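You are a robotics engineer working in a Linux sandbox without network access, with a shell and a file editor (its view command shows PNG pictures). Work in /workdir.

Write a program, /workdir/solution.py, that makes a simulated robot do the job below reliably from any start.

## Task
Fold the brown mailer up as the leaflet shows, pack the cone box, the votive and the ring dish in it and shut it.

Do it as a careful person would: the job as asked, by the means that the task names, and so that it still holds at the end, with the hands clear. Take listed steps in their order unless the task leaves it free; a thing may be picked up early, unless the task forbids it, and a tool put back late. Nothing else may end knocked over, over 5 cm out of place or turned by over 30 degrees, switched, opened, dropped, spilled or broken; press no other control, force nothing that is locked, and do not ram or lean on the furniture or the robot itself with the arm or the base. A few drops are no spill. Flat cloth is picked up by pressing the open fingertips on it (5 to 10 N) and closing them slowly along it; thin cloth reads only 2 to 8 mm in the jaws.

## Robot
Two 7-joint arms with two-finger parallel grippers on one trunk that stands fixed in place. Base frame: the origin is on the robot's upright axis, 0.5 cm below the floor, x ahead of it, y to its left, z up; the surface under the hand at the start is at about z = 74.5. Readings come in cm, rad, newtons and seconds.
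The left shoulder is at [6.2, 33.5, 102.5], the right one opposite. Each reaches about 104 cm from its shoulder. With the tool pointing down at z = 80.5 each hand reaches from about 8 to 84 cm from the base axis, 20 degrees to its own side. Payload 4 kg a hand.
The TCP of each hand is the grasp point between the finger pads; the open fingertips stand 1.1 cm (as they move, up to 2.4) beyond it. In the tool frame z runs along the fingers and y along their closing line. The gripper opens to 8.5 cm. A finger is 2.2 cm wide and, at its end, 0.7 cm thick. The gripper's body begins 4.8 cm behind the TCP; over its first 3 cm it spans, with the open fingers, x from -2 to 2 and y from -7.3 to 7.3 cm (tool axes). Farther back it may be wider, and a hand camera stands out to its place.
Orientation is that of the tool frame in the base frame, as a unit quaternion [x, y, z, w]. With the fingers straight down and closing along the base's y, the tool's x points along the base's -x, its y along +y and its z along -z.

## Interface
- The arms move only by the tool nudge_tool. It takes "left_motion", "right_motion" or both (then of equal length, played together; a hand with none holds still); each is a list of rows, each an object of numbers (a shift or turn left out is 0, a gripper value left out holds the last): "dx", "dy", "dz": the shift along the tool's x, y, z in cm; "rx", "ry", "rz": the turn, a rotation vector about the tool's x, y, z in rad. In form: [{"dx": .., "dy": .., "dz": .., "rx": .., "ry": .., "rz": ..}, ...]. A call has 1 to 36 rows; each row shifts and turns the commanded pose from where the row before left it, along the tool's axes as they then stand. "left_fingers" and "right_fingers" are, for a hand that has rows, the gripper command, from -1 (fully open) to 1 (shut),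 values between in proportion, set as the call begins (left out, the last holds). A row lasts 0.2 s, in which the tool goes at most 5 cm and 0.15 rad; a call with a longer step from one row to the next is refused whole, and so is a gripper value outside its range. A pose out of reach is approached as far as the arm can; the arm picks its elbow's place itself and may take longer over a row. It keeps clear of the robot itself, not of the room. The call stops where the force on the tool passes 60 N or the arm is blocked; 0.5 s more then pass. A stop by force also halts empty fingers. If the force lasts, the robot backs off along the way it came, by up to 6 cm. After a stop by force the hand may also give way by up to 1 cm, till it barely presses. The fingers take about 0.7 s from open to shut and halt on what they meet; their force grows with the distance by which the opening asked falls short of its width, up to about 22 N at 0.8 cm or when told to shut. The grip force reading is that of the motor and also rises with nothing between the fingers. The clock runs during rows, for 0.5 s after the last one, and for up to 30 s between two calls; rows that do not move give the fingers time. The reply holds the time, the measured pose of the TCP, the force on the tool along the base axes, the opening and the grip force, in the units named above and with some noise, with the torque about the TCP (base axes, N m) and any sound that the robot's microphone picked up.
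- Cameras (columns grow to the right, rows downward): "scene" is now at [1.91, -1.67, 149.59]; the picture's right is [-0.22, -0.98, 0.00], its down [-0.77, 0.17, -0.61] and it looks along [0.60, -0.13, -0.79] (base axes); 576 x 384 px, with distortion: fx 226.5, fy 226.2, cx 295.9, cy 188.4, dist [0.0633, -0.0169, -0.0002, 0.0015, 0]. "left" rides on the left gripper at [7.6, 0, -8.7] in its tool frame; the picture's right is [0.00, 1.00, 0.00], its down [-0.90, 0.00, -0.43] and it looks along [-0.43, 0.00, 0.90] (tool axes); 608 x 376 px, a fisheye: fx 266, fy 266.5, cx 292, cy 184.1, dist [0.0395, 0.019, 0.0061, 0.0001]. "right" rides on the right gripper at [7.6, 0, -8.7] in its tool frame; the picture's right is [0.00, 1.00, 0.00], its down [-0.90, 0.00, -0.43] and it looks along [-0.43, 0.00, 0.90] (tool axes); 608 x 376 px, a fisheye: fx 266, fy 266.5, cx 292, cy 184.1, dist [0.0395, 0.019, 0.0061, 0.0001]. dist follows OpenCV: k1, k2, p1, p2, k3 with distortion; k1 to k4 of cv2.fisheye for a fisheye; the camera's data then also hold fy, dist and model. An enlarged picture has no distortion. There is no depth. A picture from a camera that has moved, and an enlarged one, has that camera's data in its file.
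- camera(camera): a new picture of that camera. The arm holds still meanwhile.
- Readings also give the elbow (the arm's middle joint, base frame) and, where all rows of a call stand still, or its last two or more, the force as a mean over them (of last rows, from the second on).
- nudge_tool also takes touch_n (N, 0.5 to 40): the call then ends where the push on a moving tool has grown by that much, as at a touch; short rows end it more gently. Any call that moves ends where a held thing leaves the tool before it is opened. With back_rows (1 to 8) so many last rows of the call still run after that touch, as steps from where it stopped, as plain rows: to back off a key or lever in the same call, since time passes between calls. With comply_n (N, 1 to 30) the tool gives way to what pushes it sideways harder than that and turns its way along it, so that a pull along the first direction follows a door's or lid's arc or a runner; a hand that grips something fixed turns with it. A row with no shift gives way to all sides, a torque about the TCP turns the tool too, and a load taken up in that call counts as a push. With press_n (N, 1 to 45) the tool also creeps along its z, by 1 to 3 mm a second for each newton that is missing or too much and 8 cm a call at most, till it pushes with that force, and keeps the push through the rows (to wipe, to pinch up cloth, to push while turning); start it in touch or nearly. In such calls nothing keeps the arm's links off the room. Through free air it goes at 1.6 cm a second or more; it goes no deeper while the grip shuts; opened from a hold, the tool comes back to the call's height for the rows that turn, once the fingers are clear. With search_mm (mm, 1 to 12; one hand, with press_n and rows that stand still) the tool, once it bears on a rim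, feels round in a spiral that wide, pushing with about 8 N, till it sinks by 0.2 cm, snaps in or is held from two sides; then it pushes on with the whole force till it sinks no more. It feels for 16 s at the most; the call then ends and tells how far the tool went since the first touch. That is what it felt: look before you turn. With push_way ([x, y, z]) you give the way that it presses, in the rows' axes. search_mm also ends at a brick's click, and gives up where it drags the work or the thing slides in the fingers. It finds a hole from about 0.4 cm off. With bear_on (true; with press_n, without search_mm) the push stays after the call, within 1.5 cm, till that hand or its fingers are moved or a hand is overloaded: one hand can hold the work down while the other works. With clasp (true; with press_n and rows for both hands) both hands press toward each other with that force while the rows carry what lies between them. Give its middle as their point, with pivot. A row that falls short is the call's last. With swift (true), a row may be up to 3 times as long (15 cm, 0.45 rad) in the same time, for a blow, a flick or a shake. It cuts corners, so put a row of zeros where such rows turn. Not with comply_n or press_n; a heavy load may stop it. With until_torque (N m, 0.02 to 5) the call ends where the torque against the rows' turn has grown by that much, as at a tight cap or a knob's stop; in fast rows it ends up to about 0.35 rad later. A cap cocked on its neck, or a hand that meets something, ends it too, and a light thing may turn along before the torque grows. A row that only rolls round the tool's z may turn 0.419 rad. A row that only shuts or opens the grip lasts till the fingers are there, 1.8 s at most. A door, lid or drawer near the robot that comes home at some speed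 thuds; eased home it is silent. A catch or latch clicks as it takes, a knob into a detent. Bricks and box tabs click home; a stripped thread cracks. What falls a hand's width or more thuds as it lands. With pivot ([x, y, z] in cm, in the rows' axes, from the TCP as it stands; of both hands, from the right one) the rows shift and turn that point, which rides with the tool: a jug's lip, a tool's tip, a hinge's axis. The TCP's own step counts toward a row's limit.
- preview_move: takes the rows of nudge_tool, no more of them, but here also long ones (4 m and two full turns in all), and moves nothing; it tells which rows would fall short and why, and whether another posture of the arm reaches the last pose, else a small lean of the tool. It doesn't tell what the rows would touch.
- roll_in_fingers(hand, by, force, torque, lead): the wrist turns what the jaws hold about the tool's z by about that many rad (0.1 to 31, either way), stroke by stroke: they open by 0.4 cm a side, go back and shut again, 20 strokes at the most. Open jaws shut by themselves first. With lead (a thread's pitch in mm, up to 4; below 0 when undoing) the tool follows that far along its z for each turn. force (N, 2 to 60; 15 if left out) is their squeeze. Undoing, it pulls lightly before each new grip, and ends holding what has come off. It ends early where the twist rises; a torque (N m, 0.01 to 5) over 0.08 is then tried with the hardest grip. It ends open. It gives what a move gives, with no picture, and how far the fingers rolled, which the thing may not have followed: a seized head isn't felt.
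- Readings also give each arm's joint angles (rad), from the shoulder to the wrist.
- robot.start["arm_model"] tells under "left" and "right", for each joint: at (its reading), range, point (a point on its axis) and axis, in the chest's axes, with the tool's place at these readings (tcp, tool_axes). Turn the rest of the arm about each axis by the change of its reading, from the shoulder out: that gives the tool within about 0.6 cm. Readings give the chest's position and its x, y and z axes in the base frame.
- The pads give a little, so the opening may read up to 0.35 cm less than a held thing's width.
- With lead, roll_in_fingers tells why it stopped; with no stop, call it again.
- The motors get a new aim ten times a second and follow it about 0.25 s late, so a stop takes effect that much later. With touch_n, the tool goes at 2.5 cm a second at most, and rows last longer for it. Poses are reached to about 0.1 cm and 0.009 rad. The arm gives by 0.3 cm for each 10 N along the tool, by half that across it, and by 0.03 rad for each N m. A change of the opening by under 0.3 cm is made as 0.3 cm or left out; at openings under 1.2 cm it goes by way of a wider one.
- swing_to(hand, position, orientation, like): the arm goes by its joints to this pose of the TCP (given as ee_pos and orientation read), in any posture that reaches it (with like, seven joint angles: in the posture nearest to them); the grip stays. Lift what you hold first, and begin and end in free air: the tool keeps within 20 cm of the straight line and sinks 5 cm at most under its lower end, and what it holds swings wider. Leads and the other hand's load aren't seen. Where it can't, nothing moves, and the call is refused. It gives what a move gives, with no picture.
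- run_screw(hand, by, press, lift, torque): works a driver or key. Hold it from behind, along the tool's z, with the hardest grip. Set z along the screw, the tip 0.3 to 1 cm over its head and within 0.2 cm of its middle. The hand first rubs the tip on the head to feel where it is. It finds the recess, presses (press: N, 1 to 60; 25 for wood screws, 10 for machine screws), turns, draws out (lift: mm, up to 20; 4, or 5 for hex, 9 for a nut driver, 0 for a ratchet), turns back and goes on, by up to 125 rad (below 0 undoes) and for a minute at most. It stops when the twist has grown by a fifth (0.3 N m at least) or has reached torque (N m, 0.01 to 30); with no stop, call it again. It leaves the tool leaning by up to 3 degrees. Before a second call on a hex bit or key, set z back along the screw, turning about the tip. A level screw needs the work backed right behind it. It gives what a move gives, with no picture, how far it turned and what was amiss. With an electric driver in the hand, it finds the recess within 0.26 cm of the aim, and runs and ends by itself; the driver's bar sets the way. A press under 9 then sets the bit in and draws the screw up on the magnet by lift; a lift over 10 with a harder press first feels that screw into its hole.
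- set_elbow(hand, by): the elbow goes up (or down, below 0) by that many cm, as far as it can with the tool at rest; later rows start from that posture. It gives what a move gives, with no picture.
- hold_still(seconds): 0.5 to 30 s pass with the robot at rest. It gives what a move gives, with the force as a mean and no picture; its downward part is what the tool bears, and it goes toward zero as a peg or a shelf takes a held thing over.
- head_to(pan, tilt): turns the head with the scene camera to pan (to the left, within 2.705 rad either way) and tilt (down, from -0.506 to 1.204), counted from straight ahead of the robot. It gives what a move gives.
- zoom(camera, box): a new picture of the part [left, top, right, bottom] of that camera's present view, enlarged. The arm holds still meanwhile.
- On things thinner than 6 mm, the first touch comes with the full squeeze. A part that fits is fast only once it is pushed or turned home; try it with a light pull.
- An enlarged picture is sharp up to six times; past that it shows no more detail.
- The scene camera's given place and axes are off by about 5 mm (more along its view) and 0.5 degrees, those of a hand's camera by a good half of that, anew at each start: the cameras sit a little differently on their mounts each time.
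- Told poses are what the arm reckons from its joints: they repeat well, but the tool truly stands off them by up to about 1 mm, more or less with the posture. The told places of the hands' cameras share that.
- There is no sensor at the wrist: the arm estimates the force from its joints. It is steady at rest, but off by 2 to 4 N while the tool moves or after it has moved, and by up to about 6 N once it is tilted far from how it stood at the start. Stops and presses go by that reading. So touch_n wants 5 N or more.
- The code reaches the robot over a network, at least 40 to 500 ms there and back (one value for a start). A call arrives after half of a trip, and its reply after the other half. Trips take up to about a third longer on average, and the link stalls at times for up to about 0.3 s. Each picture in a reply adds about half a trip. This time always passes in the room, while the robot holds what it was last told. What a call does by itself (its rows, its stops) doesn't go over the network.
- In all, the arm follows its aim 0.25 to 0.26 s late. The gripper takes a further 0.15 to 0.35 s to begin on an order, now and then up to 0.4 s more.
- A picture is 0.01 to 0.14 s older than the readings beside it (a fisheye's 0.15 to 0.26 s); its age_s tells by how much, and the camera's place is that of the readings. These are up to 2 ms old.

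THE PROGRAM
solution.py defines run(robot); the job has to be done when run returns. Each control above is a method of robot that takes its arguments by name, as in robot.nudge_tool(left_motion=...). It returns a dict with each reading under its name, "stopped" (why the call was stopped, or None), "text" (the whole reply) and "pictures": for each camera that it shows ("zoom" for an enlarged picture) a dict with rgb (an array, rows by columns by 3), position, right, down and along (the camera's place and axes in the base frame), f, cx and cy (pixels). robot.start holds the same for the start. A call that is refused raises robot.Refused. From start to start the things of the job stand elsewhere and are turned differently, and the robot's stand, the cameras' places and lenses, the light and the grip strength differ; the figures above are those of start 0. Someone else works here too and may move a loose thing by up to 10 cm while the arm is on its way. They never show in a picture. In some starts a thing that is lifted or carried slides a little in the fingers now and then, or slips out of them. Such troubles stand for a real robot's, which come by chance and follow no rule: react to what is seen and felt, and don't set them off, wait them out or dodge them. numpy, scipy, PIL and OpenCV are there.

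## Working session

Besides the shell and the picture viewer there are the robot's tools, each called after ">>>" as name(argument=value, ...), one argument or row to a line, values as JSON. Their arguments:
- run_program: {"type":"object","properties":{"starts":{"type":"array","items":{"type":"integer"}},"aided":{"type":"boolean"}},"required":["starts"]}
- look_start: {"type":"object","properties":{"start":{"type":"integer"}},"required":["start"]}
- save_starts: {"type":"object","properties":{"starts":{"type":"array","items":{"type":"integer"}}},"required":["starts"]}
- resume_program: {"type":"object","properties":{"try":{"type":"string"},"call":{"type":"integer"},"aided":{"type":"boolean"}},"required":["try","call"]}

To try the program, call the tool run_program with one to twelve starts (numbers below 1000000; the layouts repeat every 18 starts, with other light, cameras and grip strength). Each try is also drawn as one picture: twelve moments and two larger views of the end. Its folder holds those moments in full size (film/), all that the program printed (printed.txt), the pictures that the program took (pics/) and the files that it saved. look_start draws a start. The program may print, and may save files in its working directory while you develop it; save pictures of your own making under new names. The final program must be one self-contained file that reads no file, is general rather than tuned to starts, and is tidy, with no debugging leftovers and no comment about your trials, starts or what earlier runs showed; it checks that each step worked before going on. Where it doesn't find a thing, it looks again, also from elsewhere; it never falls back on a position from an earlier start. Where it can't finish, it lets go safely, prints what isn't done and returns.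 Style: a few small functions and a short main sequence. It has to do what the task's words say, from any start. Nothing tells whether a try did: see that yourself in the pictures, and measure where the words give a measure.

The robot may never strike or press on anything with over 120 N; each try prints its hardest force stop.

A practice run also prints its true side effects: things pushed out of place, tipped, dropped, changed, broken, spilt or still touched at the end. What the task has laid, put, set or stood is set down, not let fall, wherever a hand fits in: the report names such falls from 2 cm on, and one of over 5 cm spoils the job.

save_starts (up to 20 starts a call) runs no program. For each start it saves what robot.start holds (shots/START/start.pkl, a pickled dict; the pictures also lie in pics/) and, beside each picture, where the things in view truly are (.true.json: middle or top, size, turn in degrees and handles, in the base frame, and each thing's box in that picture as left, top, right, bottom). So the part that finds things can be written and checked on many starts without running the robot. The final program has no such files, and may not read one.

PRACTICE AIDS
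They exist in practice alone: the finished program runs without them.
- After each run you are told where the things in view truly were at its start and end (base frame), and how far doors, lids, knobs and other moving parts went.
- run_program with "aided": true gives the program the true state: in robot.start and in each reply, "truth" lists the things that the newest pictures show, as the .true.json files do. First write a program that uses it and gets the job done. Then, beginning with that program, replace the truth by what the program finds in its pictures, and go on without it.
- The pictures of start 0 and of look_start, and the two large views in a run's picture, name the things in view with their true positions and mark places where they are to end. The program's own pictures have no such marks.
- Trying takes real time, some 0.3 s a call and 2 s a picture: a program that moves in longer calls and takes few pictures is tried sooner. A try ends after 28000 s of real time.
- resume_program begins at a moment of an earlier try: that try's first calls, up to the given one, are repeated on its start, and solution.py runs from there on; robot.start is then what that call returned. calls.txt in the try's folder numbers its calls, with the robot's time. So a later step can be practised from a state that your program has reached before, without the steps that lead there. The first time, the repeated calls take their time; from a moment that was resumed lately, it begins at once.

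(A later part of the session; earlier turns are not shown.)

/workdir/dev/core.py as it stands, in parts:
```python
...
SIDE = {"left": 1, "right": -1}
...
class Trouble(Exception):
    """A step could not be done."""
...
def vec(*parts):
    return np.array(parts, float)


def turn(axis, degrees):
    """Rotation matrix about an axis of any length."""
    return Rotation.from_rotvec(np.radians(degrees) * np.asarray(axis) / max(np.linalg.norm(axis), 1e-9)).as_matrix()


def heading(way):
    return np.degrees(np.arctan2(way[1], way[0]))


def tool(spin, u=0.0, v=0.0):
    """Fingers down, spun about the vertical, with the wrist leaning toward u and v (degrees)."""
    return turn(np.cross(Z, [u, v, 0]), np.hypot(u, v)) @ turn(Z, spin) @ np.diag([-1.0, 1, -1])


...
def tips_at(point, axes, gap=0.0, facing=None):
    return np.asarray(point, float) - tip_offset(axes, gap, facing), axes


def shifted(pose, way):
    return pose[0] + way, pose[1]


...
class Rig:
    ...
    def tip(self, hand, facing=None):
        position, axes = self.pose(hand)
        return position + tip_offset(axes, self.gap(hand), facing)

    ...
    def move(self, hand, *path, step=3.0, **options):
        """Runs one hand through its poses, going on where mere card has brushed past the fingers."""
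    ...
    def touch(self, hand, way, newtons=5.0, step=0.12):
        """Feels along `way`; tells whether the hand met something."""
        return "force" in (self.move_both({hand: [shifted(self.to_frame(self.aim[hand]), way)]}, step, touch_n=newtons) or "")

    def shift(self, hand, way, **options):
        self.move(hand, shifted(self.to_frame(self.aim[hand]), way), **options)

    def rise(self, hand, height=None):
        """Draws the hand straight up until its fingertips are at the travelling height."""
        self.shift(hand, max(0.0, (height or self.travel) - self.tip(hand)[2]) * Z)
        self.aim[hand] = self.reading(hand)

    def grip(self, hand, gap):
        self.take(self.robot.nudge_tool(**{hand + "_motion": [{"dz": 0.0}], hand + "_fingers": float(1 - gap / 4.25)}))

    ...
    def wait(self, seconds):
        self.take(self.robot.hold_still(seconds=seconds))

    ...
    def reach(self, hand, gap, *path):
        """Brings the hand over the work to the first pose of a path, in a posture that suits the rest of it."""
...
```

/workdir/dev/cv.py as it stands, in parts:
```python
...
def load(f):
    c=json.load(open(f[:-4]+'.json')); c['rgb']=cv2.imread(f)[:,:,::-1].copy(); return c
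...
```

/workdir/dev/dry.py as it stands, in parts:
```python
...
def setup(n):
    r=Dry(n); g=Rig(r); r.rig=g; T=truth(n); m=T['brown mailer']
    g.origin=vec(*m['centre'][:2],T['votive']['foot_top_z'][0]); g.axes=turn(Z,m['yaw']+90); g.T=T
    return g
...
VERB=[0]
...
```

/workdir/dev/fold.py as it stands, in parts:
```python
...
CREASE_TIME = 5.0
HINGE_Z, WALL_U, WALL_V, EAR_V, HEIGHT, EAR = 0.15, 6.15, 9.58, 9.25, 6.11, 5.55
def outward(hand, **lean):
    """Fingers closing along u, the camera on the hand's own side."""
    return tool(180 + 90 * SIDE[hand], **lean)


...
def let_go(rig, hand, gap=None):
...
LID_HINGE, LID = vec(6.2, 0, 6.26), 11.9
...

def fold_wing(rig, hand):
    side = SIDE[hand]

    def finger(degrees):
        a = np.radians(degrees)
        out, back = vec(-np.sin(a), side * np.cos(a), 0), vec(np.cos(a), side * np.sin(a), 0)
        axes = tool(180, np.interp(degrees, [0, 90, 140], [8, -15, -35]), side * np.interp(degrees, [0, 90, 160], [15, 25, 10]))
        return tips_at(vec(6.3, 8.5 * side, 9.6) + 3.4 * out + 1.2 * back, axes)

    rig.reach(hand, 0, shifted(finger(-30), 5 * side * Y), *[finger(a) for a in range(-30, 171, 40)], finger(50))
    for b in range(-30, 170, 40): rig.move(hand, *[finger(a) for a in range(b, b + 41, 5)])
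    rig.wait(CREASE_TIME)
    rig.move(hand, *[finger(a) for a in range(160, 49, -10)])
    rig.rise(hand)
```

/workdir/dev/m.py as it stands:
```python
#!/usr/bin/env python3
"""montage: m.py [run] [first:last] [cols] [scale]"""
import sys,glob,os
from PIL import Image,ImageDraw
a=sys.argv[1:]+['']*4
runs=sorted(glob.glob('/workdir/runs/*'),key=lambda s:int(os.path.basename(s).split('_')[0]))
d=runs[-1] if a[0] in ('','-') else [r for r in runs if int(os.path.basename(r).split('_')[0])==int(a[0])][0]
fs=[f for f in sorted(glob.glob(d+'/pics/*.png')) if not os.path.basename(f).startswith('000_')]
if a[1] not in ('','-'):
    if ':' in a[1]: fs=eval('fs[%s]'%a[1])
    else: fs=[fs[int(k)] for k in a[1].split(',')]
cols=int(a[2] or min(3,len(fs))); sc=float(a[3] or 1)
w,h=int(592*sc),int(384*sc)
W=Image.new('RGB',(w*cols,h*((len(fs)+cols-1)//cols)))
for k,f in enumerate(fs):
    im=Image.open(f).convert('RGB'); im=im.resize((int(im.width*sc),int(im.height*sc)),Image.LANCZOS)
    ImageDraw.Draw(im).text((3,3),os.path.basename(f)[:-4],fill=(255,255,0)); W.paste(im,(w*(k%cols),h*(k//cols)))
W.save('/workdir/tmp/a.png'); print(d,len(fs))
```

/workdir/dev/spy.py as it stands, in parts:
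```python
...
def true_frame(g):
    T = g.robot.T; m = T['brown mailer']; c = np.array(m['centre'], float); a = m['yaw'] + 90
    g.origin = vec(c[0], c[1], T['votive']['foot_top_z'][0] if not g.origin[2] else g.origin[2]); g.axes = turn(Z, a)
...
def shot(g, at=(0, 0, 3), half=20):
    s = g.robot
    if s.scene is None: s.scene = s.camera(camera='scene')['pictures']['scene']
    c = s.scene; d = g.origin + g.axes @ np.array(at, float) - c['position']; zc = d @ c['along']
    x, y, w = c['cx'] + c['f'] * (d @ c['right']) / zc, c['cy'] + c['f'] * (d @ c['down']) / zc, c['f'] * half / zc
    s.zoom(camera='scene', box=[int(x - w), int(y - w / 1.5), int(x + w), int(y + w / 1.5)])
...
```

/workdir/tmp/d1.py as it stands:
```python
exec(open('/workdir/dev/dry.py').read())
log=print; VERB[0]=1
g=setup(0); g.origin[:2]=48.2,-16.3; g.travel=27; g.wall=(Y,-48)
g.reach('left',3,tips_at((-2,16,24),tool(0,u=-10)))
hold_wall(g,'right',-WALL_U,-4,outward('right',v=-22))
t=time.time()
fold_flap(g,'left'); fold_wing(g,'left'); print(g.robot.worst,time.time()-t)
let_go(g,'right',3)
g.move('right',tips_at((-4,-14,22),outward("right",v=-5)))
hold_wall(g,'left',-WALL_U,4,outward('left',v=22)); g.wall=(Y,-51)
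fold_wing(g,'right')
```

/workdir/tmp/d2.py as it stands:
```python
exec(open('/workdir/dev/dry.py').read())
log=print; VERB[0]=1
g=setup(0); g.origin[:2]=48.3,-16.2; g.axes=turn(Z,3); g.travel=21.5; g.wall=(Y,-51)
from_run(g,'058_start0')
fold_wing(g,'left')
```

```bash
cd /workdir; dev/l; dev/m.py
```

```text
/workdir/runs/059_start0
264 trial W l[5.1,2.9,20.2]w5.99 F[-1,-0,-1] r[-6.2,-4.0,0.6]w0.32 F[-3,0,28] bw=89 fw=90 lfe=90 liw=101 low=90 l=-1 riw=86 row=90 rwt=94 tf=104 M=0.0,0.0,0.2y0t0
265 fold_wing  l[5.2,2.9,21.5]w5.99 F[-1,0,-2]
266 fold_wing G l[5.1,2.7,21.0]w0.00 F[0,0,-2]
   room 4.2 3 [ 0.06  0.92 -0.96  0.96  0.43  1.44 -0.82]
267 fold_wing S l[6.2,7.3,21.1]w0.00 F[-2,-0,-1]
268 fold_wing S l[7.4,11.7,21.3]w0.00 F[-1,-2,-2] lwt=78
269 fold_wing S l[9.0,15.8,21.5]w0.00 F[-1,1,-2]
270 fold_wing  l[9.1,15.9,9.6]w0.00 F[-1,0,-1]
271 fold_wing  l[7.0,12.2,9.6]w0.00 F[2,0,-1] bw=90 llw=4 l=1
272 fold_wing  l[4.7,11.8,9.6]w0.00 F[4,2,0] bw=91 fw=91 llw=29 l=9 M=0.0,0.0,0.2y0t2
273 fold_wing  l[3.2,10.4,9.4]w0.00 F[4,9,-1] liw=93 llw=59 lwt=88 l=19 M=0.0,-0.2,0.5y-1t4
274 fold_wing  l[3.9,9.3,9.9]w0.00 F[8,28,7] fw=88 llw=92 lwt=86 l=24 tf=98 M=0.2,-1.0,0.5y-3t2
275 fold_wing  l[5.6,8.1,10.5]w0.00 F[2,39,18] fw=90 llw=103 l=32 rwt=93 tf=116 M=1.2,-1.8,1.0y-8t5
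276 fold_wing W l[4.7,8.9,10.4]w0.00 F[2,37,17] r[-6.2,-4.1,1.0]w0.59 F[3,-27,30] l=33 M=0.5,-1.0,1.0y-8t5
277 fold_wing  l[4.5,11.7,9.6]w0.00 F[0,-1,-1] bw=90 fw=91 llw=60 l=13 M=-0.2,0.2,0.2y-4t0
278 fold_wing  l[5.6,10.5,21.3]w0.00 F[-0,0,-1] tf=104 M=0.5,-0.8,0.2y-6t0
281 let_go  r[-6.2,-4.0,0.6]w0.51 F[-4,-3,30]
282 let_go G r[-6.2,-4.0,0.6]w3.00 F[-1,-0,2] fw=90 liw=94 l=14 tf=103 M=0.2,0.0,0.2y1t0
283 let_go  r[-6.2,-3.9,20.3]w3.00 F[-0,-1,0] llw=59 l=12 rlw=-1 tf=83 M=-5.5,-12.2,7.5y-9t50
284 trial  r[-4.0,-14.0,22.0]w3.00 F[0,1,0] l=13 tf=84 M=-4.2,-14.5,4.8y2t29
285 hold_wall  l[5.5,10.5,21.6]w0.00 F[0,0,-1]
286 hold_wall G l[5.5,10.5,21.7]w3.48 F[0,0,-1]
   room 7.0 2 [ 0.75  0.51 -0.    1.46 -0.34  0.92 -2.19]
287 hold_wall S l[-0.4,7.5,21.6]w3.48 F[1,1,-2]
288 hold_wall S l[-6.2,4.0,21.6]w3.48 F[-1,-1,-1]
289 hold_wall  l[-6.2,4.0,5.1]w3.48 F[-1,-0,-1]
290 hold_wall  l[-6.2,4.0,2.9]w3.48 F[0,1,-1]
291 hold_wall G l[-6.2,4.0,2.8]w1.27 F[-1,0,-1]
292 hold_wall  l[-6.2,3.9,1.2]w1.27 F[0,-1,-1]
293 hold_wall T l[-6.2,4.0,0.4]w1.27 F[1,0,1]
294 hold_wall G l[-6.2,4.0,0.5]w0.00 F[1,1,1]
295 hold_wall P l[-6.2,4.0,0.4]w0.00 F[-6,10,31]
296 fold_wing  r[-4.0,-14.0,22.1]w3.00 F[1,1,-0]
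297 fold_wing G r[-4.0,-14.0,22.0]w0.00 F[1,1,0] tf=86 M=-4.0,-14.5,5.0y3t30
   room 4.1 2 [ 0.32  0.87  1.09  1.11 -0.88  1.81  0.63]
298 fold_wing S r[-3.7,-14.0,22.1]w0.00 F[2,-2,1] M=-4.0,-14.5,4.8y3t29
   ! stopped (right hand): the held thing left the tool; the commanded pose is now the measured one
t):
  File "solution.py", line 530, in run
    try: trial(g)
         ~~~~~^^^
  File "solution.py", line 539, in trial
    fold_wing(g,'right')
    ~~~~~~~~~^^^^^^^^^^^
  File "solution.py", line 476, in fold_wing
    rig.reach(hand, 0, shifted(finger(-30), 5 * side * Y), *[finger(a) for a in range(-30, 171, 40)], finger(50))
    ~~~~~~~~~^^^^^^^^^^^^^^^^^^^^^^^^^^^^^^^^^^^^^^^^^^^^^^^^^^^^^^^^^^^^^^^^^^^^^^^^^^^^^^^^^^^^^^^^^^^^^^^^^^^^
  File "solution.py", line 255, in reach
    raise Trouble(f"the {hand} arm was stopped: {self.state['stopped']}")
<run_path>.Trouble: the right arm was stopped: stopped (right hand): the held thing left the tool; the commanded pose is now the measured one

/workdir/runs/059_start0 2
```

View /workdir/tmp/a.png

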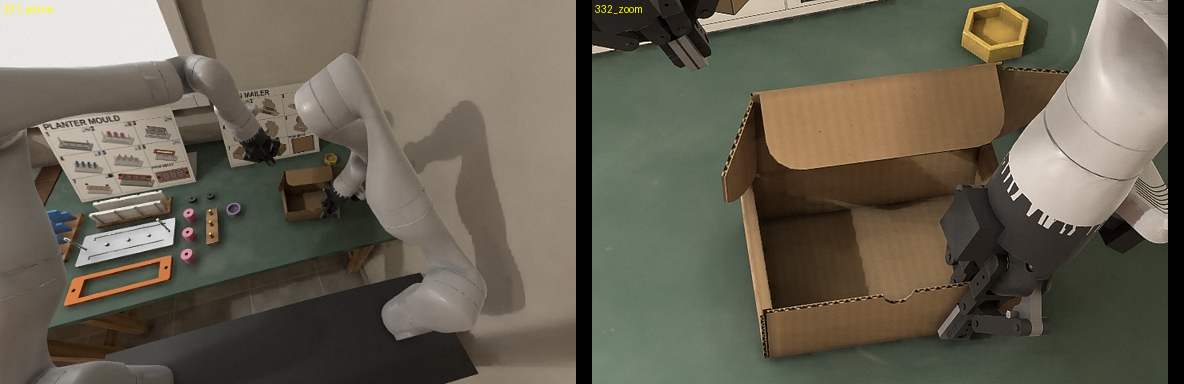

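```bash
cd /workdir
cat > dev/hand.py <<'EOF'
exec(open('/workdir/dev/core.py').read())
def hand_points(gap=0):
    P=[]
    def box(x0,x1,y,s):
        for x in np.linspace(x0,x1,max(2,int((x1-x0)/0.5)+1)):
            for yy in np.linspace(-y,y,max(2,int(2*y/0.5)+1)): P.append((x,yy,-s))
    for s in np.arange(0,12.3,0.4):
        x=1.1 if s<3.6 else 1.4 if s<6 else 1.8
        box(-x,x,np.interp(s,[0,0.7,0.8,3.6,4,8.6,10,12.3],[0.7,0.7,1.3,1.3,2.5,6.3,6,4]),s)
    for s in np.arange(10.6,14.5,0.5): box(-5.5,0,2.3,s); box(6.3,9.7,1.7,s)
    for s in np.arange(12.3,22,0.5):
        for a in np.arange(0,6.28,0.15): P.append((3.7*np.cos(a),3.7*np.sin(a),-s))
    for s in np.arange(16.3,18.7,0.5): box(0,7.5,4.5,s)
    return np.array(P)
def panel(Q,o,e1,e2,l1,lo,hi):
    d=Q-o; a=d@e1; b=d@e2; n=d@np.cross(e1,e2)
    ac=np.clip(a,0,l1); l=lo(ac) if callable(lo) else lo; h=hi(ac) if callable(hi) else hi
    return np.sqrt((a-ac)**2+(b-np.clip(b,l,h))**2+n**2)-0.15
EOF
cat > tmp/w1.py <<'EOF'
exec(open('/workdir/dev/hand.py').read())
H=hand_points(); tip=H[:,2]>-1.3; body=H[:,2]<-2.5
def clear(a,axes,r=2.6,z=8.6):
    a=np.radians(a); out,back=vec(-np.sin(a),np.cos(a),0),vec(np.cos(a),np.sin(a),0)
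    Q=H@axes.T; T=Q[tip]; k=(T@back).min()
    p=vec(6.3,8.5,z)+r*out+(0.15-k)*back; Q=Q[body]+p
    w=panel(Q,vec(6.3,8.5,0),out,Z,5.1,lambda r:np.interp(r,[0,1.8,3.4,5.1],[6.45,7.2,8.8,11.6]),lambda r:17.65-r*1.9/5.1).min()
    l=panel(Q,vec(6.3,0,0),Z,Y,18.15,-8.5,8.5).min()
    f=panel(Q,vec(6.4,0,18.15),turn(Y,-104)@Z,Y,5.65,-7.95,lambda r:5.95+np.sqrt(4-np.clip(r-3.65,0,2)**2+1e-9)).min()
    return w,l,f,-k
if __name__=='__main__':
  for a in (0,30,60,90,120,140,160,170):
    row=[]
    for spin in (180,210,240,270,300):
        best=None
        for lu,lv in sorted([(u,v) for u in range(-45,35,5) for v in range(-5,45,5)],key=lambda t:np.hypot(*t)):
            c=clear(a,tool(spin,lu,lv))
            if c[0]>0.15 and min(c[1:3])>0.5: best=(lu,lv,round(c[3],1)); break
        row.append(f'{spin}:{best and tuple(map(float,best))}')
    print(a,*row)
EOF
python3 tmp/w1.py
```

```text
0 180:(15.0, 0.0, 1.1) 210:(20.0, 5.0, 1.2) 240:(30.0, 20.0, 1.0) 270:(30.0, 20.0, 0.8) 300:(30.0, 10.0, 1.1)
30 180:(25.0, 5.0, 1.2) 210:(10.0, 10.0, 1.1) 240:(15.0, 15.0, 1.2) 270:(30.0, 10.0, 1.0) 300:(25.0, 20.0, 0.7)
60 180:(10.0, 30.0, 1.0) 210:(15.0, 20.0, 1.2) 240:(10.0, 10.0, 1.1) 270:(5.0, 20.0, 1.2) 300:(10.0, 30.0, 1.0)
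90 180:(0.0, 35.0, 0.6) 210:(-10.0, 30.0, 1.1) 240:(-5.0, 25.0, 1.2) 270:(0.0, 15.0, 1.1) 300:(-5.0, 20.0, 1.2)
120 180:(0.0, 40.0, 1.0) 210:(-20.0, 40.0, 0.5) 240:(-10.0, 35.0, 0.9) 270:(-5.0, 25.0, 1.2) 300:(-5.0, 20.0, 1.0)
140 180:(-35.0, 0.0, 1.2) 210:(-30.0, 40.0, 0.7) 240:(-15.0, 40.0, 0.6) 270:(-25.0, 25.0, 1.0) 300:(-15.0, 20.0, 1.2)
160 180:(-40.0, 0.0, 1.0) 210:(-45.0, 40.0, 0.8) 240:(-45.0, 40.0, 0.7) 270:(-30.0, 30.0, 0.7) 300:(-25.0, 25.0, 1.1)
170 180:(-45.0, 0.0, 0.9) 210:None 240:None 270:(-35.0, 30.0, 0.6) 300:(-30.0, 25.0, 1.0)
```

```bash
cd /workdir; python3 - <<'EOF'
s=open('dev/fold.py').read()
a=s.index('def fold_wing')
s=s[:a]+'''def fold_wing(rig, hand):
    """Sweeps a wing of the standing lid round until it lies against the lid."""
    side = SIDE[hand]

    def finger(degrees):
        u, v = np.interp(degrees, [60, 110, 175], [12, -5, -30]), np.interp(degrees, [0, 140], [5, 26])
        point = vec(6.3, 8.5 * side, 8.6) + turn(Z, side * degrees) @ vec(1.25, 2.6 * side, 0)
        return tips_at(point, tool(180 + side * min(degrees, 115), u, side * v))

    way = [finger(a) for a in range(-30, 176, 5)]
    rig.reach(hand, 0, shifted(way[0], 1.5 * X), *way[::5], finger(60))
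    for b in range(0, len(way), 7): rig.move(hand, *way[b:b + 7])
    rig.wait(CREASE_TIME)
    rig.move(hand, *way[:18:-2])
    rig.rise(hand)
'''
open('dev/fold.py','w').write(s)
EOF
python3 tmp/d1.py 2>&1| tail -20 | cut -c1-170; python3 tmp/d2.py 2>&1 | tail | cut -c1-170; dev/b t3 263
```

```text
   room 7.0 1 [0.79 0.41 0.   1.38 0.14 1.24 2.24]
   room 4.4 3 [-0.    0.19  0.    1.75 -0.4   1.26 -1.35]
   room 7.0 2 [ 0.38  0.48  0.02  1.39 -0.54  1.09 -1.8 ]
   room 7.0 1 [ 0.6   0.64  0.    1.07 -0.37  1.17 -2.14]
   room 3.5 2 [ 0.53  1.1  -0.04  0.26 -0.16  1.9  -0.15]
-0.4799975040286766 0.7391810417175293
   room 7.0 2 [ 0.77  0.48  0.01  1.51 -0.34  0.89 -2.22]
   room 7.0 2 [ 0.07  0.77 -0.02  0.94 -0.08  1.64  0.51]
   room 2.1 3 [ 0.54  1.14 -0.05  0.16 -0.16  1.96 -0.14]
```

```bash
cd /workdir; sed -i 's/np.interp(degrees, \[0, 140\], \[5, 26\])/np.interp(degrees, [60, 140], [14, 26])/' dev/fold.py; python3 tmp/d1.py 2>&1| tail -3 | cut -c1-170; python3 tmp/d2.py 2>&1 | tail | cut -c1-170; dev/b t3 263
```

```text
-0.4799975040286766 0.7597262859344482
   room 7.0 2 [ 0.77  0.48  0.01  1.51 -0.34  0.89 -2.22]
   room 7.0 2 [-0.03  0.78 -0.05  0.95 -0.2   1.64  0.59]
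   room 7.0 2 [ 0.43  0.96 -0.17  0.59 -0.18  1.64 -0.07]
```

>>> resume_program(
  try="057_start0",
  call=263,
  aided=true,
)

```text
start 0: the program ran to its end; ended at 759 s after 48 calls; force stops 0; side effects: mailer is still touched; mailer front is still touched; picture: runs/060_start0/film.png
truly, at the start (base frame, cm): brown mailer middle [46.7, -16.1, 74.7], turned -86.0 degrees; cone box middle [60.7, -36.4, 75.5], turned -120.0 degrees; brown mailer inside top [47.1, -16.1, 74.8], turned -86.0 degrees; votive middle [53.0, 10.9, 75.6], turned -176.0 degrees; ring dish middle [70.8, -34.3, 75.4], turned 152.0 degrees; drain pin middle [47.6, 18.8, 77.3], turned -89.0 degrees; drain pin middle [42.8, 18.7, 77.3], turned -89.0 degrees; brown mailer left inner wall middle [45.2, 3.2, 74.7], turned to 0.0 degrees (shut 90.0, open 0.0); drain pin middle [52.4, 18.9, 77.3], turned -89.0 degrees; brown mailer left wall top middle [45.5, -0.1, 74.7], turned to 0.0 degrees (shut 90.0, open 0.0); pin block middle [47.6, 18.8, 75.6], turned -89.0 degrees; brown mailer left outer wall middle [45.7, -3.5, 74.7], turned to 0.0 degrees (shut 90.0, open 0.0); brown mailer left back ear middle [54.8, -3.5, 74.7], turned to 0.0 degrees (shut 90.0, open 0.0); brown mailer left front ear middle [36.7, -4.8, 74.7], turned to -0.0 degrees (shut 90.0, open 0.0); brown mailer right inner wall middle [48.1, -35.4, 74.7], turned to 0.0 degrees (shut 90.0, open 0.0); planter core middle [45.4, 26.2, 76.7], turned 91.0 degrees
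truly, at the end (base frame, cm): brown mailer middle [48.9, -16.5, 74.7], turned -87.0 degrees; cone box middle [60.7, -36.4, 75.5], turned -120.0 degrees; brown mailer inside top [49.3, -16.4, 74.8], turned -87.0 degrees; votive middle [53.0, 10.9, 75.6], turned -176.0 degrees; ring dish middle [70.8, -34.3, 75.4], turned 152.0 degrees; brown mailer front wall middle [42.7, -16.8, 77.7], turned to 89.5 degrees (shut 90.0, open 0.0); brown mailer left front ear middle [44.9, -7.4, 77.6], turned to 89.6 degrees (shut 90.0, open 0.0); brown mailer left inner wall middle [48.4, -7.6, 77.9], turned to 100.8 degrees (shut 90.0, open 0.0); brown mailer left outer wall middle [48.3, -6.9, 77.7], turned to 89.7 degrees (shut 90.0, open 0.0); brown mailer left wall top middle [48.3, -7.2, 80.8], turned to 78.4 degrees (shut 90.0, open 0.0); brown mailer right lid wing middle [53.6, -24.6, 86.9], turned to 92.0 degrees (shut 90.0, open 0.0); brown mailer tuck flap middle [52.9, -16.2, 92.2], turned to 103.5 degrees (shut 90.0, open 0.0); brown mailer back wall middle [55.1, -16.1, 77.7], turned to 89.2 degrees (shut 90.0, open 0.0); brown mailer left lid wing middle [52.6, -8.0, 86.9], turned to 95.1 degrees (shut 90.0, open 0.0); brown mailer right inner wall middle [49.4, -25.3, 77.7], turned to 85.9 degrees (shut 90.0, open 0.0); brown mailer right outer wall middle [49.5, -26.1, 77.7], turned to 89.6 degrees (shut 90.0, open 0.0)
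truly, parts that move: brown mailer left inner wall turns from 90 (shut) to 0 (open) degrees: 0 at the start, 0 to 100.8 on the way, 100.8 at the end; brown mailer left wall top turns from 90 (shut) to 0 (open) degrees: 0 at the start, 0 to 78.5 on the way, 78.4 at the end; brown mailer left outer wall turns from 90 (shut) to 0 (open) degrees: 0 at the start, 0 to 89.7 on the way, 89.7 at the end; brown mailer left back ear turns from 90 (shut) to 0 (open) degrees: 0 at the start, 0 to 0 on the way, 0 at the end; brown mailer left front ear turns from 90 (shut) to 0 (open) degrees: -0 at the start, -0 to 89.6 on the way, 89.6 at the end; brown mailer right inner wall turns from 90 (shut) to 0 (open) degrees: 0 at the start, 0 to 85.9 on the way, 85.9 at the end; brown mailer front wall turns from 90 (shut) to 0 (open) degrees: 89.5 at the start, 89.4 to 91.2 on the way, 89.5 at the end; brown mailer tuck flap turns from 90 (shut) to 0 (open) degrees: 103.6 at the start, 103.5 to 103.6 on the way, 103.5 at the end
```

```bash
cd /workdir; dev/k; dev/m.py - 1:
```

```text
/workdir/runs/060_start0
264 trial W l[5.1,2.9,20.2]w5.99 F[-1,-0,-1] r[-6.2,-4.0,0.6]w0.32 F[-3,0,28] bw=89 fw=90 lfe=90 liw=101 low=90 l=-1 riw=86 row=90 rwt=94 tf=104 M=0.0,0.0,0.2y0t0
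   room 7.0 2 [ 0.43  0.97 -0.17  0.58 -0.18  1.64 -0.07]
268 fold_wing S l[10.2,10.1,21.4]w0.00 F[-1,-0,-1] lwt=78
271 fold_wing  l[6.1,11.4,8.8]w0.00 F[2,1,-1] bw=91 llw=13 l=4 M=0.0,0.0,0.2y0t1
272 fold_wing  l[4.5,10.8,8.7]w0.00 F[2,4,-0] fw=91 llw=50 l=3 M=0.0,0.0,0.2y0t2
273 fold_wing  l[3.6,9.2,8.6]w0.00 F[2,5,-2] fw=90 llw=98 l=1 M=0.0,0.0,0.2y0t1
274 fold_wing  l[3.7,7.4,8.5]w0.00 F[1,4,-2] llw=133 l=-1 M=0.0,0.0,0.2y-1t0
275 fold_wing  l[4.9,6.0,8.7]w0.00 F[-2,2,0] fw=89 llw=162 l=-3
277 fold_wing  l[4.5,10.7,8.6]w0.00 F[-2,-1,-1] bw=89 llw=95 l=-1
282 let_go G r[-6.2,-4.0,0.6]w3.00 F[-2,-0,0] fw=90 M=0.2,0.0,0.2y0t0
   room 7.0 2 [ 0.75  0.49  0.    1.5  -0.34  0.9  -2.19]
295 hold_wall P l[-6.0,4.0,0.7]w0.27 F[-5,10,29] M=0.2,-0.2,0.2y0t0
   room 7.0 3 [ 0.02  0.77  0.09  0.96 -0.28  1.64  0.63]
300 fold_wing S r[10.1,-10.1,21.6]w0.00 F[-2,-2,-0] M=0.2,0.0,0.2y0t0
302 fold_wing  r[7.5,-11.1,8.6]w0.00 F[0,0,0] bw=90 l=0
303 fold_wing  r[5.9,-11.6,8.7]w0.00 F[4,-4,2] bw=91 fw=91 l=5 rlw=17 M=0.2,-0.2,0.2y-1t2
304 fold_wing  r[4.3,-10.9,8.6]w0.00 F[1,-5,1] l=2 rlw=60 M=0.2,-0.2,0.2y0t2
305 fold_wing  r[3.4,-9.3,8.6]w0.00 F[2,-4,-0] l=0 rlw=102 M=0.2,-0.2,0.2y0t1
306 fold_wing  r[3.6,-7.4,8.7]w0.00 F[-2,-2,1] fw=90 l=-1 rlw=131 M=0.2,0.0,0.2y0t0
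307 fold_wing  r[4.7,-6.1,8.6]w0.00 F[-1,-0,1] l=-3 rlw=157
309 fold_wing  r[4.4,-10.8,8.6]w0.00 F[-0,0,1] l=-1 rlw=92
310 fold_wing  r[4.6,-10.8,21.4]w0.00 F[0,0,0] bw=89
/workdir/runs/060_start0 2
```

View /workdir/tmp/a.png

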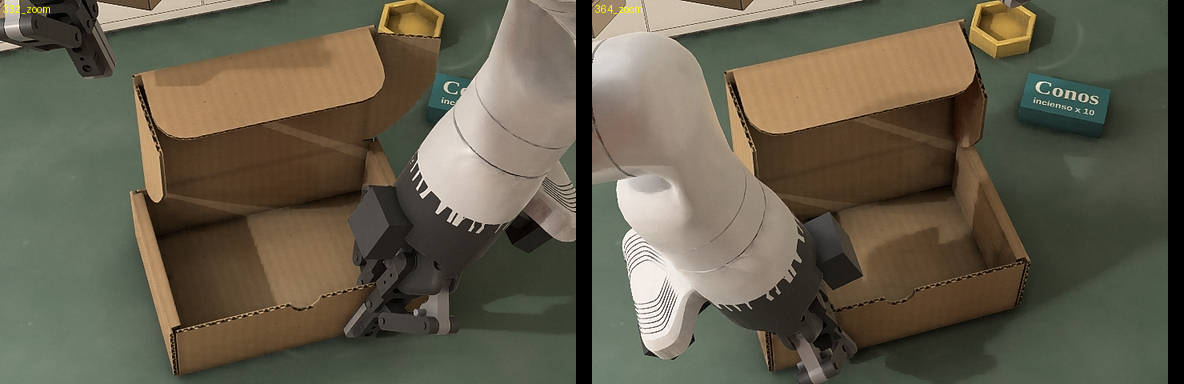

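```bash
cd /workdir; tail -4 runs/060_start0/calls.txt | cut -c1-150; python3 - <<'EOF'
import json,glob
for f in glob.glob('/workdir/shots/0/pics/*scene.true.json'):
    d=json.load(open(f))
    for t in (d if isinstance(d,list) else d['things']):
        if any(k in t['name'] for k in ('lid','tuck','inside','cone box','votive','ring dish')) or t['name']=='brown mailer': print(t)
EOF
```

```text
308 752.4 s hold_still
309 756.5 s nudge_tool
310 759.0 s nudge_tool
311 759.2 s zoom
{'name': 'brown mailer', 'centre': [46.7, -16.1, 74.7], 'size': [19.1, 12.3, 0.3], 'yaw': -86.0, 'tilt': 0, 'foot_top_z': [74.5, 74.8], 'box': [278, 193, 334, 231]}
{'name': 'cone box', 'centre': [60.7, -36.4, 75.5], 'size': [7.0, 4.0, 2.0], 'yaw': -120.0, 'tilt': 0, 'foot_top_z': [74.5, 76.5], 'box': [333, 168, 352, 180]}
{'name': 'brown mailer inside', 'top': [47.1, -16.1, 74.8], 'size': [14.7, 9.6], 'yaw': -86.0}
{'name': 'votive', 'centre': [53.0, 10.9, 75.6], 'size': [5.4, 5.4, 2.2], 'yaw': -176.0, 'tilt': 0, 'foot_top_z': [74.5, 76.7], 'box': [227, 203, 242, 217]}
{'name': 'ring dish', 'centre': [70.8, -34.3, 75.4], 'size': [6.2, 5.4, 1.8], 'yaw': 152.0, 'tilt': 0, 'foot_top_z': [74.5, 76.3], 'box': [324, 153, 337, 165]}
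```

```bash
cd /workdir; cat > tmp/g1.py <<'EOF'
exec(open('/workdir/dev/dry.py').read())
for n in range(18):
    g=setup(n); s=f"{n:2d} M {g.origin.round(0)} {heading(g.axes[:,0]):4.0f} |"
    for k,h in (('cone box','right'),('ring dish','right'),('votive','left')):
        t=g.T[k]; c=vec(*t['centre']); p=g.axes.T@(c-g.origin); sh=vec(6.2,33.5*SIDE[h],0)
        s+=f" xy({c[0]:3.0f},{c[1]:3.0f}) uv({p[0]:3.0f},{p[1]:3.0f}) d{np.hypot(*(c-sh)[:2]):3.0f}"+(f" yaw{(t['yaw']+90)%180-90:4.0f}" if k=='cone box' else '')+' |'
    print(s)
g=setup(0); print({k:(v.get('size'),(g.axes.T@(vec(*v['centre'])-g.origin)).round(0).tolist()) for k,v in g.T.items() if 'centre' in v and 'mailer' not in k})
EOF
python3 tmp/g1.py; cat dev/top.py | head -40; cat dev/cv.py
```

```text
 0 M [ 47. -16.  74.]    4 | xy( 61,-36) uv( 13,-21) d 55 yaw  60 | xy( 71,-34) uv( 23,-20) d 65 | xy( 53, 11) uv(  8, 26) d 52 |
 1 M [ 36. -20.  74.]  -38 | xy( 62,-47) uv( 37, -5) d 58 yaw -87 | xy( 40,-49) uv( 21,-21) d 37 | xy( 62, -8) uv( 13, 25) d 70 |
 2 M [ 40. -21.  73.]   -7 | xy( 56,-46) uv( 19,-23) d 51 yaw -53 | xy( 70,-42) uv( 33,-17) d 65 | xy( 68,  9) uv( 24, 33) d 66 |
 3 M [48. -6. 75.]   13 | xy( 65,-31) uv( 12,-28) d 59 yaw  89 | xy( 73,-26) uv( 20,-25) d 67 | xy( 73, 18) uv( 31, 18) d 69 |
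 4 M [ 46. -16.  74.]  -17 | xy( 51,-48) uv( 15,-29) d 48 yaw -43 | xy( 65,-43) uv( 26,-20) d 59 | xy( 70, -3) uv( 20, 20) d 74 |
 5 M [ 45. -10.  74.]  -13 | xy( 42,-38) uv(  3,-29) d 36 yaw  33 | xy( 72,-36) uv( 32,-20) d 65 | xy( 74,  4) uv( 25, 20) d 74 |
 6 M [ 40. -19.  74.]    2 | xy( 51,-41) uv( 10,-22) d 45 yaw -81 | xy( 60,-39) uv( 19,-20) d 54 | xy( 56,  5) uv( 18, 24) d 58 |
 7 M [ 47. -19.  74.]   -5 | xy( 54,-48) uv(  9,-28) d 50 yaw   7 | xy( 65,-42) uv( 20,-21) d 59 | xy( 71,  9) uv( 21, 30) d 69 |
 8 M [33. -9. 73.]  -16 | xy( 55,-35) uv( 28,-19) d 49 yaw -14 | xy( 45,-40) uv( 20,-26) d 39 | xy( 57,  6) uv( 18, 21) d 58 |
 9 M [43. -7. 74.]  -32 | xy( 41,-32) uv( 12,-22) d 35 yaw  61 | xy( 74,-32) uv( 39, -5) d 67 | xy( 67,  8) uv( 12, 26) d 66 |
10 M [55. 20. 73.]   19 | xy( 77,  6) uv( 16,-20) d 81 yaw  61 | xy( 89, 14) uv( 30,-17) d 96 | xy( 58, 50) uv( 12, 28) d 54 |
11 M [43. -7. 75.]   23 | xy( 65,-31) uv( 11,-30) d 59 yaw  73 | xy( 76,-15) uv( 27,-19) d 73 | xy( 56, 24) uv( 24, 24) d 51 |
12 M [56.  2. 73.]   17 | xy( 82,-19) uv( 18,-27) d 77 yaw -46 | xy( 57,-32) uv( -9,-32) d 50 | xy( 70, 29) uv( 22, 22) d 64 |
13 M [56.  2. 74.]   -7 | xy( 63,-28) uv( 11,-29) d 57 yaw  76 | xy( 72,-24) uv( 19,-23) d 67 | xy( 73, 19) uv( 15, 19) d 68 |
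14 M [ 51. -19.  74.]  -35 | xy( 48,-44) uv( 13,-23) d 44 yaw -47 | xy( 59,-47) uv( 23,-19) d 54 | xy( 74, -0) uv(  8, 29) d 76 |
15 M [ 52. -12.  74.]   16 | xy( 54,-42) uv( -6,-30) d 49 yaw  21 | xy( 72,-36) uv( 12,-29) d 66 | xy( 73, 12) uv( 27, 17) d 70 |
16 M [ 38. -25.  74.]   28 | xy( 36,-50) uv(-14,-21) d 34 yaw  48 | xy( 62,-43) uv( 13,-27) d 57 | xy( 51,  3) uv( 24, 18) d 54 |
17 M [ 44. -16.  75.]  -29 | xy( 47,-42) uv( 15,-21) d 41 yaw -60 | xy( 62,-43) uv( 29,-15) d 57 | xy( 71,  5) uv( 14, 31) d 71 |
{'cone box': ([7.0, 4.0, 2.0], [13.0, -21.0, 1.0]), 'votive': ([5.4, 5.4, 2.2], [8.0, 26.0, 1.0]), 'ring dish': ([6.2, 5.4, 1.8], [23.0, -20.0, 1.0]), 'drain pin': ([1.0, 1.0, 4.0], [8.0, 35.0, 3.0]), 'pin block': ([4.0, 14.0, 2.2], [3.0, 35.0, 1.0]), 'planter core': ([3.6, 3.6, 4.4], [2.0, 42.0, 2.0])}
import sys,pickle; sys.path.insert(0,'dev')
from cv import *
out=[]
for i in range(18):
    d=pickle.load(open(f'shots/{i}/start.pkl','rb'))
    T={t['name']:t for t in json.load(open(f'shots/{i}/pics/000_scene.true.json'))['things']}
    z=T['brown mailer']['foot_top_z'][0]; s=2.6
    im=rectify(d['pictures']['scene'],(0,0),0,z,(-5,105),(-70,55),s).copy()
    P=lambda x,y:(int((55-y)*s),int((105-x)*s))
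    for y in (33.5,-33.5): cv2.circle(im,P(6.2,y),int(5*s),(255,0,0),1)
    cv2.circle(im,P(0,0),int(4*s),(255,0,0),1)
    for x in range(0,105,10):
        for y in range(-70,55,10): cv2.circle(im,P(x,y),1,(255,255,0),-1)
    cv2.putText(im,str(i),(5,20),0,0.7,(255,0,0),2); out.append(im)
cv2.imwrite('tmp/a.png',np.vstack([np.hstack(out[k:k+6]) for k in (0,6,12)])[:,:,::-1])
import numpy as np, cv2, json
def load(f):
    c=json.load(open(f[:-4]+'.json')); c['rgb']=cv2.imread(f)[:,:,::-1].copy(); return c
def project(c,P):
    d=np.asarray(P,float)-c['position']; z=d@np.array(c['along']); x=d@np.array(c['right'])/z; y=d@np.array(c['down'])/z
    k=c.get('dist')
    if c.get('model')=='fisheye':
        r=np.hypot(x,y)+1e-9; t=np.arctan(r); s=t*(1+k[0]*t**2+k[1]*t**4+k[2]*t**6+k[3]*t**8)/r; x,y=x*s,y*s
    elif k is not None and len(k):
        r2=x*x+y*y; s=1+k[0]*r2+k[1]*r2**2+k[4]*r2**3
        x,y=x*s+2*k[2]*x*y+k[3]*(r2+2*x*x), y*s+k[2]*(r2+2*y*y)+2*k[3]*x*y
    return np.stack([c['cx']+c['f']*x,c['cy']+c.get('fy',c['f'])*y],-1)
def rectify(c,O,yaw,z,ur,vr,ppc):
    u=np.arange(ur[1],ur[0],-1/ppc); v=np.arange(vr[1],vr[0],-1/ppc); V,U=np.meshgrid(v,u); a=np.radians(yaw)
    P=np.stack([O[0]+U*np.cos(a)-V*np.sin(a),O[1]+U*np.sin(a)+V*np.cos(a),0*U+z],-1)
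    m=project(c,P).astype(np.float32); return cv2.remap(c['rgb'],m[...,0],m[...,1],cv2.INTER_CUBIC)
```

```bash
cd /workdir
cat >> dev/fold.py <<'EOF'


def shut_lid(rig, hand):
    """Tips the lid forward by its ridge, then presses it down with one finger while the other steers the flap in."""
    axes = outward(hand, v=12 * SIDE[hand])

    def straddle(degrees, u):
        z = LID_HINGE[2] + 0.2 + (LID_HINGE[0] - u) / np.tan(np.radians(degrees)) + HINGE_Z / np.sin(np.radians(degrees))
        return tips_at((u, 0, z), axes, 8.5, -X)

    down = [straddle(a, np.interp(a, [64, 75, 90], [3.5, 2.6, 1.5])) for a in range(25, 91, 5)]
    rig.reach(hand, 1.6, tips_at((6.3, 0, 19.5), axes, 1.6), *down[::4])
    if not rig.touch(hand, -3 * Z, 7):
        raise Trouble("the lid was not felt")
    arm = rig.tip(hand) - LID_HINGE - 0.3 * Z
    for b in range(0, 50, 10): rig.move(hand, *[tips_at(LID_HINGE + turn(Y, -a) @ arm, axes, 1.6) for a in range(b, b + 11, 2)])
    rig.wait(3)
    rig.grip(hand, 8.5)
    for pose in down: rig.move(hand, pose, step=0.4)
EOF
cat > dev/t4.py <<'EOF'
def trial(g):
    g.wait(0.5); true_frame(g); g.travel=21.5; g.wall=(Y,-51)
    let_go(g,'left',3)
    g.move('left',tips_at((0,22,22),outward('left',v=22)))
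    shut_lid(g,'right')
    shot(g,(0,0,5))
    g.rise('right',9)
    g.grip('right',0)
    g.move('right',tips_at((-4.3,0,10),outward('right',v=-12)))
    g.touch('right',-5*Z,8)
    for k in range(3): g.shift('right',-0.3*Z)
    g.wait(5)
    g.rise('right')
    g.wait(3)
    shot(g,(0,0,5))
EOF
dev/b t4 310
```

```text
(no output)
```

>>> resume_program(
  try="060_start0",
  call=310,
  aided=true,
)

```text
start 0: the program ran to its end; ended at 837 s after 46 calls; force stops 0; side effects: none; picture: runs/061_start0/film.png
truly, at the start (base frame, cm): brown mailer middle [46.7, -16.1, 74.7], turned -86.0 degrees; cone box middle [60.7, -36.4, 75.5], turned -120.0 degrees; brown mailer inside top [47.1, -16.1, 74.8], turned -86.0 degrees; votive middle [53.0, 10.9, 75.6], turned -176.0 degrees; ring dish middle [70.8, -34.3, 75.4], turned 152.0 degrees; drain pin middle [47.6, 18.8, 77.3], turned -89.0 degrees; drain pin middle [42.8, 18.7, 77.3], turned -89.0 degrees; brown mailer left inner wall middle [45.2, 3.2, 74.7], turned to 0.0 degrees (shut 90.0, open 0.0); drain pin middle [52.4, 18.9, 77.3], turned -89.0 degrees; brown mailer left wall top middle [45.5, -0.1, 74.7], turned to 0.0 degrees (shut 90.0, open 0.0); pin block middle [47.6, 18.8, 75.6], turned -89.0 degrees; brown mailer left outer wall middle [45.7, -3.5, 74.7], turned to 0.0 degrees (shut 90.0, open 0.0); brown mailer left back ear middle [54.8, -3.5, 74.7], turned to 0.0 degrees (shut 90.0, open 0.0); brown mailer left front ear middle [36.7, -4.8, 74.7], turned to -0.0 degrees (shut 90.0, open 0.0); brown mailer right inner wall middle [48.1, -35.4, 74.7], turned to 0.0 degrees (shut 90.0, open 0.0); planter core middle [45.4, 26.2, 76.7], turned 91.0 degrees
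truly, at the end (base frame, cm): brown mailer middle [45.3, -16.9, 74.7], turned -88.0 degrees; cone box middle [60.7, -36.4, 75.5], turned -120.0 degrees; brown mailer inside top [45.7, -16.9, 74.8], turned -88.0 degrees; votive middle [53.0, 10.9, 75.6], turned -176.0 degrees; ring dish middle [70.8, -34.3, 75.4], turned 152.0 degrees; brown mailer tuck flap middle [43.0, -17.0, 88.9], turned to 103.4 degrees (shut 90.0, open 0.0); brown mailer lid middle [48.1, -16.8, 85.8], turned to 32.3 degrees (shut 90.0, open 0.0); brown mailer right lid wing middle [46.4, -25.3, 84.7], turned to 91.8 degrees (shut 90.0, open 0.0); brown mailer left lid wing middle [45.9, -8.7, 84.7], turned to 95.0 degrees (shut 90.0, open 0.0); brown mailer right wall top middle [45.6, -26.2, 80.7], turned to 93.4 degrees (shut 90.0, open 0.0); brown mailer left wall top middle [45.0, -7.7, 80.8], turned to 78.3 degrees (shut 90.0, open 0.0); brown mailer back wall middle [51.4, -16.7, 77.7], turned to 90.5 degrees (shut 90.0, open 0.0); brown mailer front wall middle [39.1, -17.1, 77.7], turned to 89.5 degrees (shut 90.0, open 0.0); brown mailer right inner wall middle [45.6, -25.8, 77.7], turned to 85.9 degrees (shut 90.0, open 0.0); brown mailer left inner wall middle [45.0, -8.1, 77.9], turned to 100.8 degrees (shut 90.0, open 0.0); brown mailer right outer wall middle [45.6, -26.5, 77.7], turned to 89.6 degrees (shut 90.0, open 0.0)
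truly, parts that move: brown mailer left inner wall turns from 90 (shut) to 0 (open) degrees: 0 at the start, 0 to 100.8 on the way, 100.8 at the end; brown mailer left wall top turns from 90 (shut) to 0 (open) degrees: 0 at the start, 0 to 78.5 on the way, 78.3 at the end; brown mailer left outer wall turns from 90 (shut) to 0 (open) degrees: 0 at the start, 0 to 89.7 on the way, 89.7 at the end; brown mailer left back ear turns from 90 (shut) to 0 (open) degrees: 0 at the start, 0 to 0 on the way, 0 at the end; brown mailer left front ear turns from 90 (shut) to 0 (open) degrees: -0 at the start, -0 to 89.6 on the way, 89.6 at the end; brown mailer right inner wall turns from 90 (shut) to 0 (open) degrees: 0 at the start, 0 to 85.9 on the way, 85.9 at the end; brown mailer front wall turns from 90 (shut) to 0 (open) degrees: 89.5 at the start, 89.4 to 91.2 on the way, 89.5 at the end; brown mailer tuck flap turns from 90 (shut) to 0 (open) degrees: 103.6 at the start, 102.9 to 139 on the way, 103.4 at the end
```

```bash
cd /workdir; dev/l; dev/m.py - 1:
```

```text
/workdir/runs/061_start0
311 trial W l[-6.2,4.1,0.7]w0.32 F[-3,5,29] r[4.3,-10.7,21.4]w0.00 F[0,0,0] bw=89 fw=90 lfe=90 liw=101 llw=95 low=90 lwt=78 riw=86 rlw=92 row=90 tf=104 M=0.0,0.0,0.2y0t0
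312 let_go  l[-6.2,4.1,0.7]w0.32 F[-3,5,28]
313 let_go G l[-6.2,4.1,0.7]w3.00 F[-1,-1,-1]
314 let_go  l[-6.3,4.1,19.5]w3.00 F[-1,-0,0] l=-1 rwt=94
315 trial  l[0.0,22.0,22.1]w3.00 F[-0,1,-1]
316 shut_lid  r[4.3,-10.7,21.6]w0.00 F[-1,-0,0]
317 shut_lid G r[4.3,-10.7,21.6]w1.59 F[-0,-1,-1]
   room 7.0 1 [ 0.21  0.52  0.03  1.39 -0.24  1.22 -1.62]
318 shut_lid S r[6.2,0.0,21.5]w1.59 F[-1,-3,0]
319 shut_lid  r[6.4,0.0,19.5]w1.59 F[-1,-1,1]
320 shut_lid T r[6.4,0.0,17.8]w1.59 F[0,1,3] l=0 tf=122 M=0.0,0.0,0.2y0t1
321 shut_lid  r[4.5,0.0,17.3]w1.65 F[2,-1,2] bw=90 l=5 tf=121 M=0.0,0.0,0.2y0t0
322 shut_lid  r[2.6,0.0,16.9]w1.67 F[2,-1,2] bw=91 l=13 tf=116
323 shut_lid  r[0.7,0.0,16.1]w1.67 F[0,-2,3] l=23
324 shut_lid  r[-0.8,0.0,15.1]w1.73 F[-0,0,6] l=33
325 shut_lid  r[-2.3,0.0,13.6]w1.73 F[-1,-1,6] l=44
326 shut_lid W l[0.0,21.9,22.2]w3.00 F[0,0,-1] r[-2.4,0.0,13.6]w1.73 F[-1,-1,6]
327 shut_lid G r[-2.3,-0.3,14.8]w8.53 F[1,-1,1] l=24 tf=103 M=-0.2,0.0,0.2y0t0
328 shut_lid  r[-0.7,0.0,12.5]w8.53 F[-2,-0,1]
329 shut_lid  r[-0.7,0.0,11.5]w8.53 F[-1,-3,5]
330 shut_lid  r[-0.4,0.0,11.2]w8.56 F[-2,-2,14] l=32 M=0.0,0.0,0.8y0t5
331 shut_lid  r[-0.4,0.0,10.6]w8.56 F[-1,-2,14] l=41 M=0.0,0.0,1.0y0t8
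332 shut_lid  r[-0.6,0.0,9.8]w8.53 F[-5,-1,12] l=46 rwt=93 M=0.0,0.0,0.8y0t6
333 shut_lid  r[-0.7,0.1,9.3]w8.53 F[-3,-1,10] l=43 M=0.5,0.0,0.2y1t0
334 shut_lid  r[-0.6,0.0,9.2]w8.56 F[-4,-1,14] l=45 M=0.5,0.0,0.2y1t1
335 shut_lid  r[-0.5,0.1,8.7]w8.64 F[1,-1,9] l=49 tf=110 M=0.5,0.0,0.2y1t0
336 shut_lid  r[-0.6,0.1,8.3]w8.64 F[0,-0,8] l=56 tf=109
337 shut_lid  r[-1.0,0.0,8.0]w8.64 F[1,-1,6] l=62 tf=103
338 shut_lid  r[-1.2,0.0,8.0]w8.61 F[3,0,8]
339 shut_lid  r[-1.4,0.0,8.0]w8.56 F[4,-2,13]
340 shut_lid  r[-1.4,0.0,8.0]w8.56 F[7,0,17]
341 shut_lid  r[-1.6,0.0,7.9]w8.56 F[6,1,21] M=0.2,0.0,0.2y1t0
344 trial  r[-2.4,0.0,8.1]w8.56 F[3,0,7] M=-0.5,0.0,0.2y1t0
345 trial G r[-2.3,0.1,7.9]w7.16 F[-0,-1,14] l=66 tf=117 M=-0.8,0.0,0.2y1t0
346 trial  r[-4.0,-0.1,10.7]w4.24 F[-2,-1,9] l=49 tf=136 M=-3.2,-0.2,0.2y-1t1
   ! stopped in row 2 (right hand): the held thing left the tool; the commanded pose is now the measured one
347 trial  r[-4.1,-0.1,10.5]w4.24 F[-3,-4,16] l=51 tf=133 M=-3.2,-0.2,0.2y-1t2
348 trial T r[-3.6,-0.1,10.7]w3.81 F[-1,-2,8] l=54 tf=136 M=-3.0,-0.2,0.8y-1t6
349 trial  r[-3.4,-0.1,10.7]w3.75 F[-1,-1,12] l=56 tf=139 M=-3.0,-0.2,1.0y-1t7
350 trial  r[-3.2,-0.1,10.5]w3.75 F[1,-2,16] l=60 tf=136 M=-3.0,-0.2,1.2y-1t10
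351 trial  r[-3.1,-0.1,10.3]w3.81 F[1,-4,19] l=62 M=-3.0,-0.2,1.5y-1t12
352 trial W l[0.0,21.9,22.2]w3.00 F[0,1,-1] r[-3.1,-0.1,10.3]w3.81 F[1,-4,19] bw=90
353 trial  r[-3.7,-0.1,16.8]w0.00 F[-2,0,0] l=32 tf=105 M=-3.5,-0.2,0.2y-1t0
   ! stopped in row 3 (right hand): the held thing left the tool; the commanded pose is now the measured one
354 trial  r[-3.6,-0.1,20.8]w0.00 F[-0,-2,-0] tf=103
355 trial W l[0.0,21.9,22.2]w3.00 F[0,1,0] r[-3.6,-0.1,20.8]w0.00 F[-0,-2,0]
/workdir/runs/061_start0 2
```

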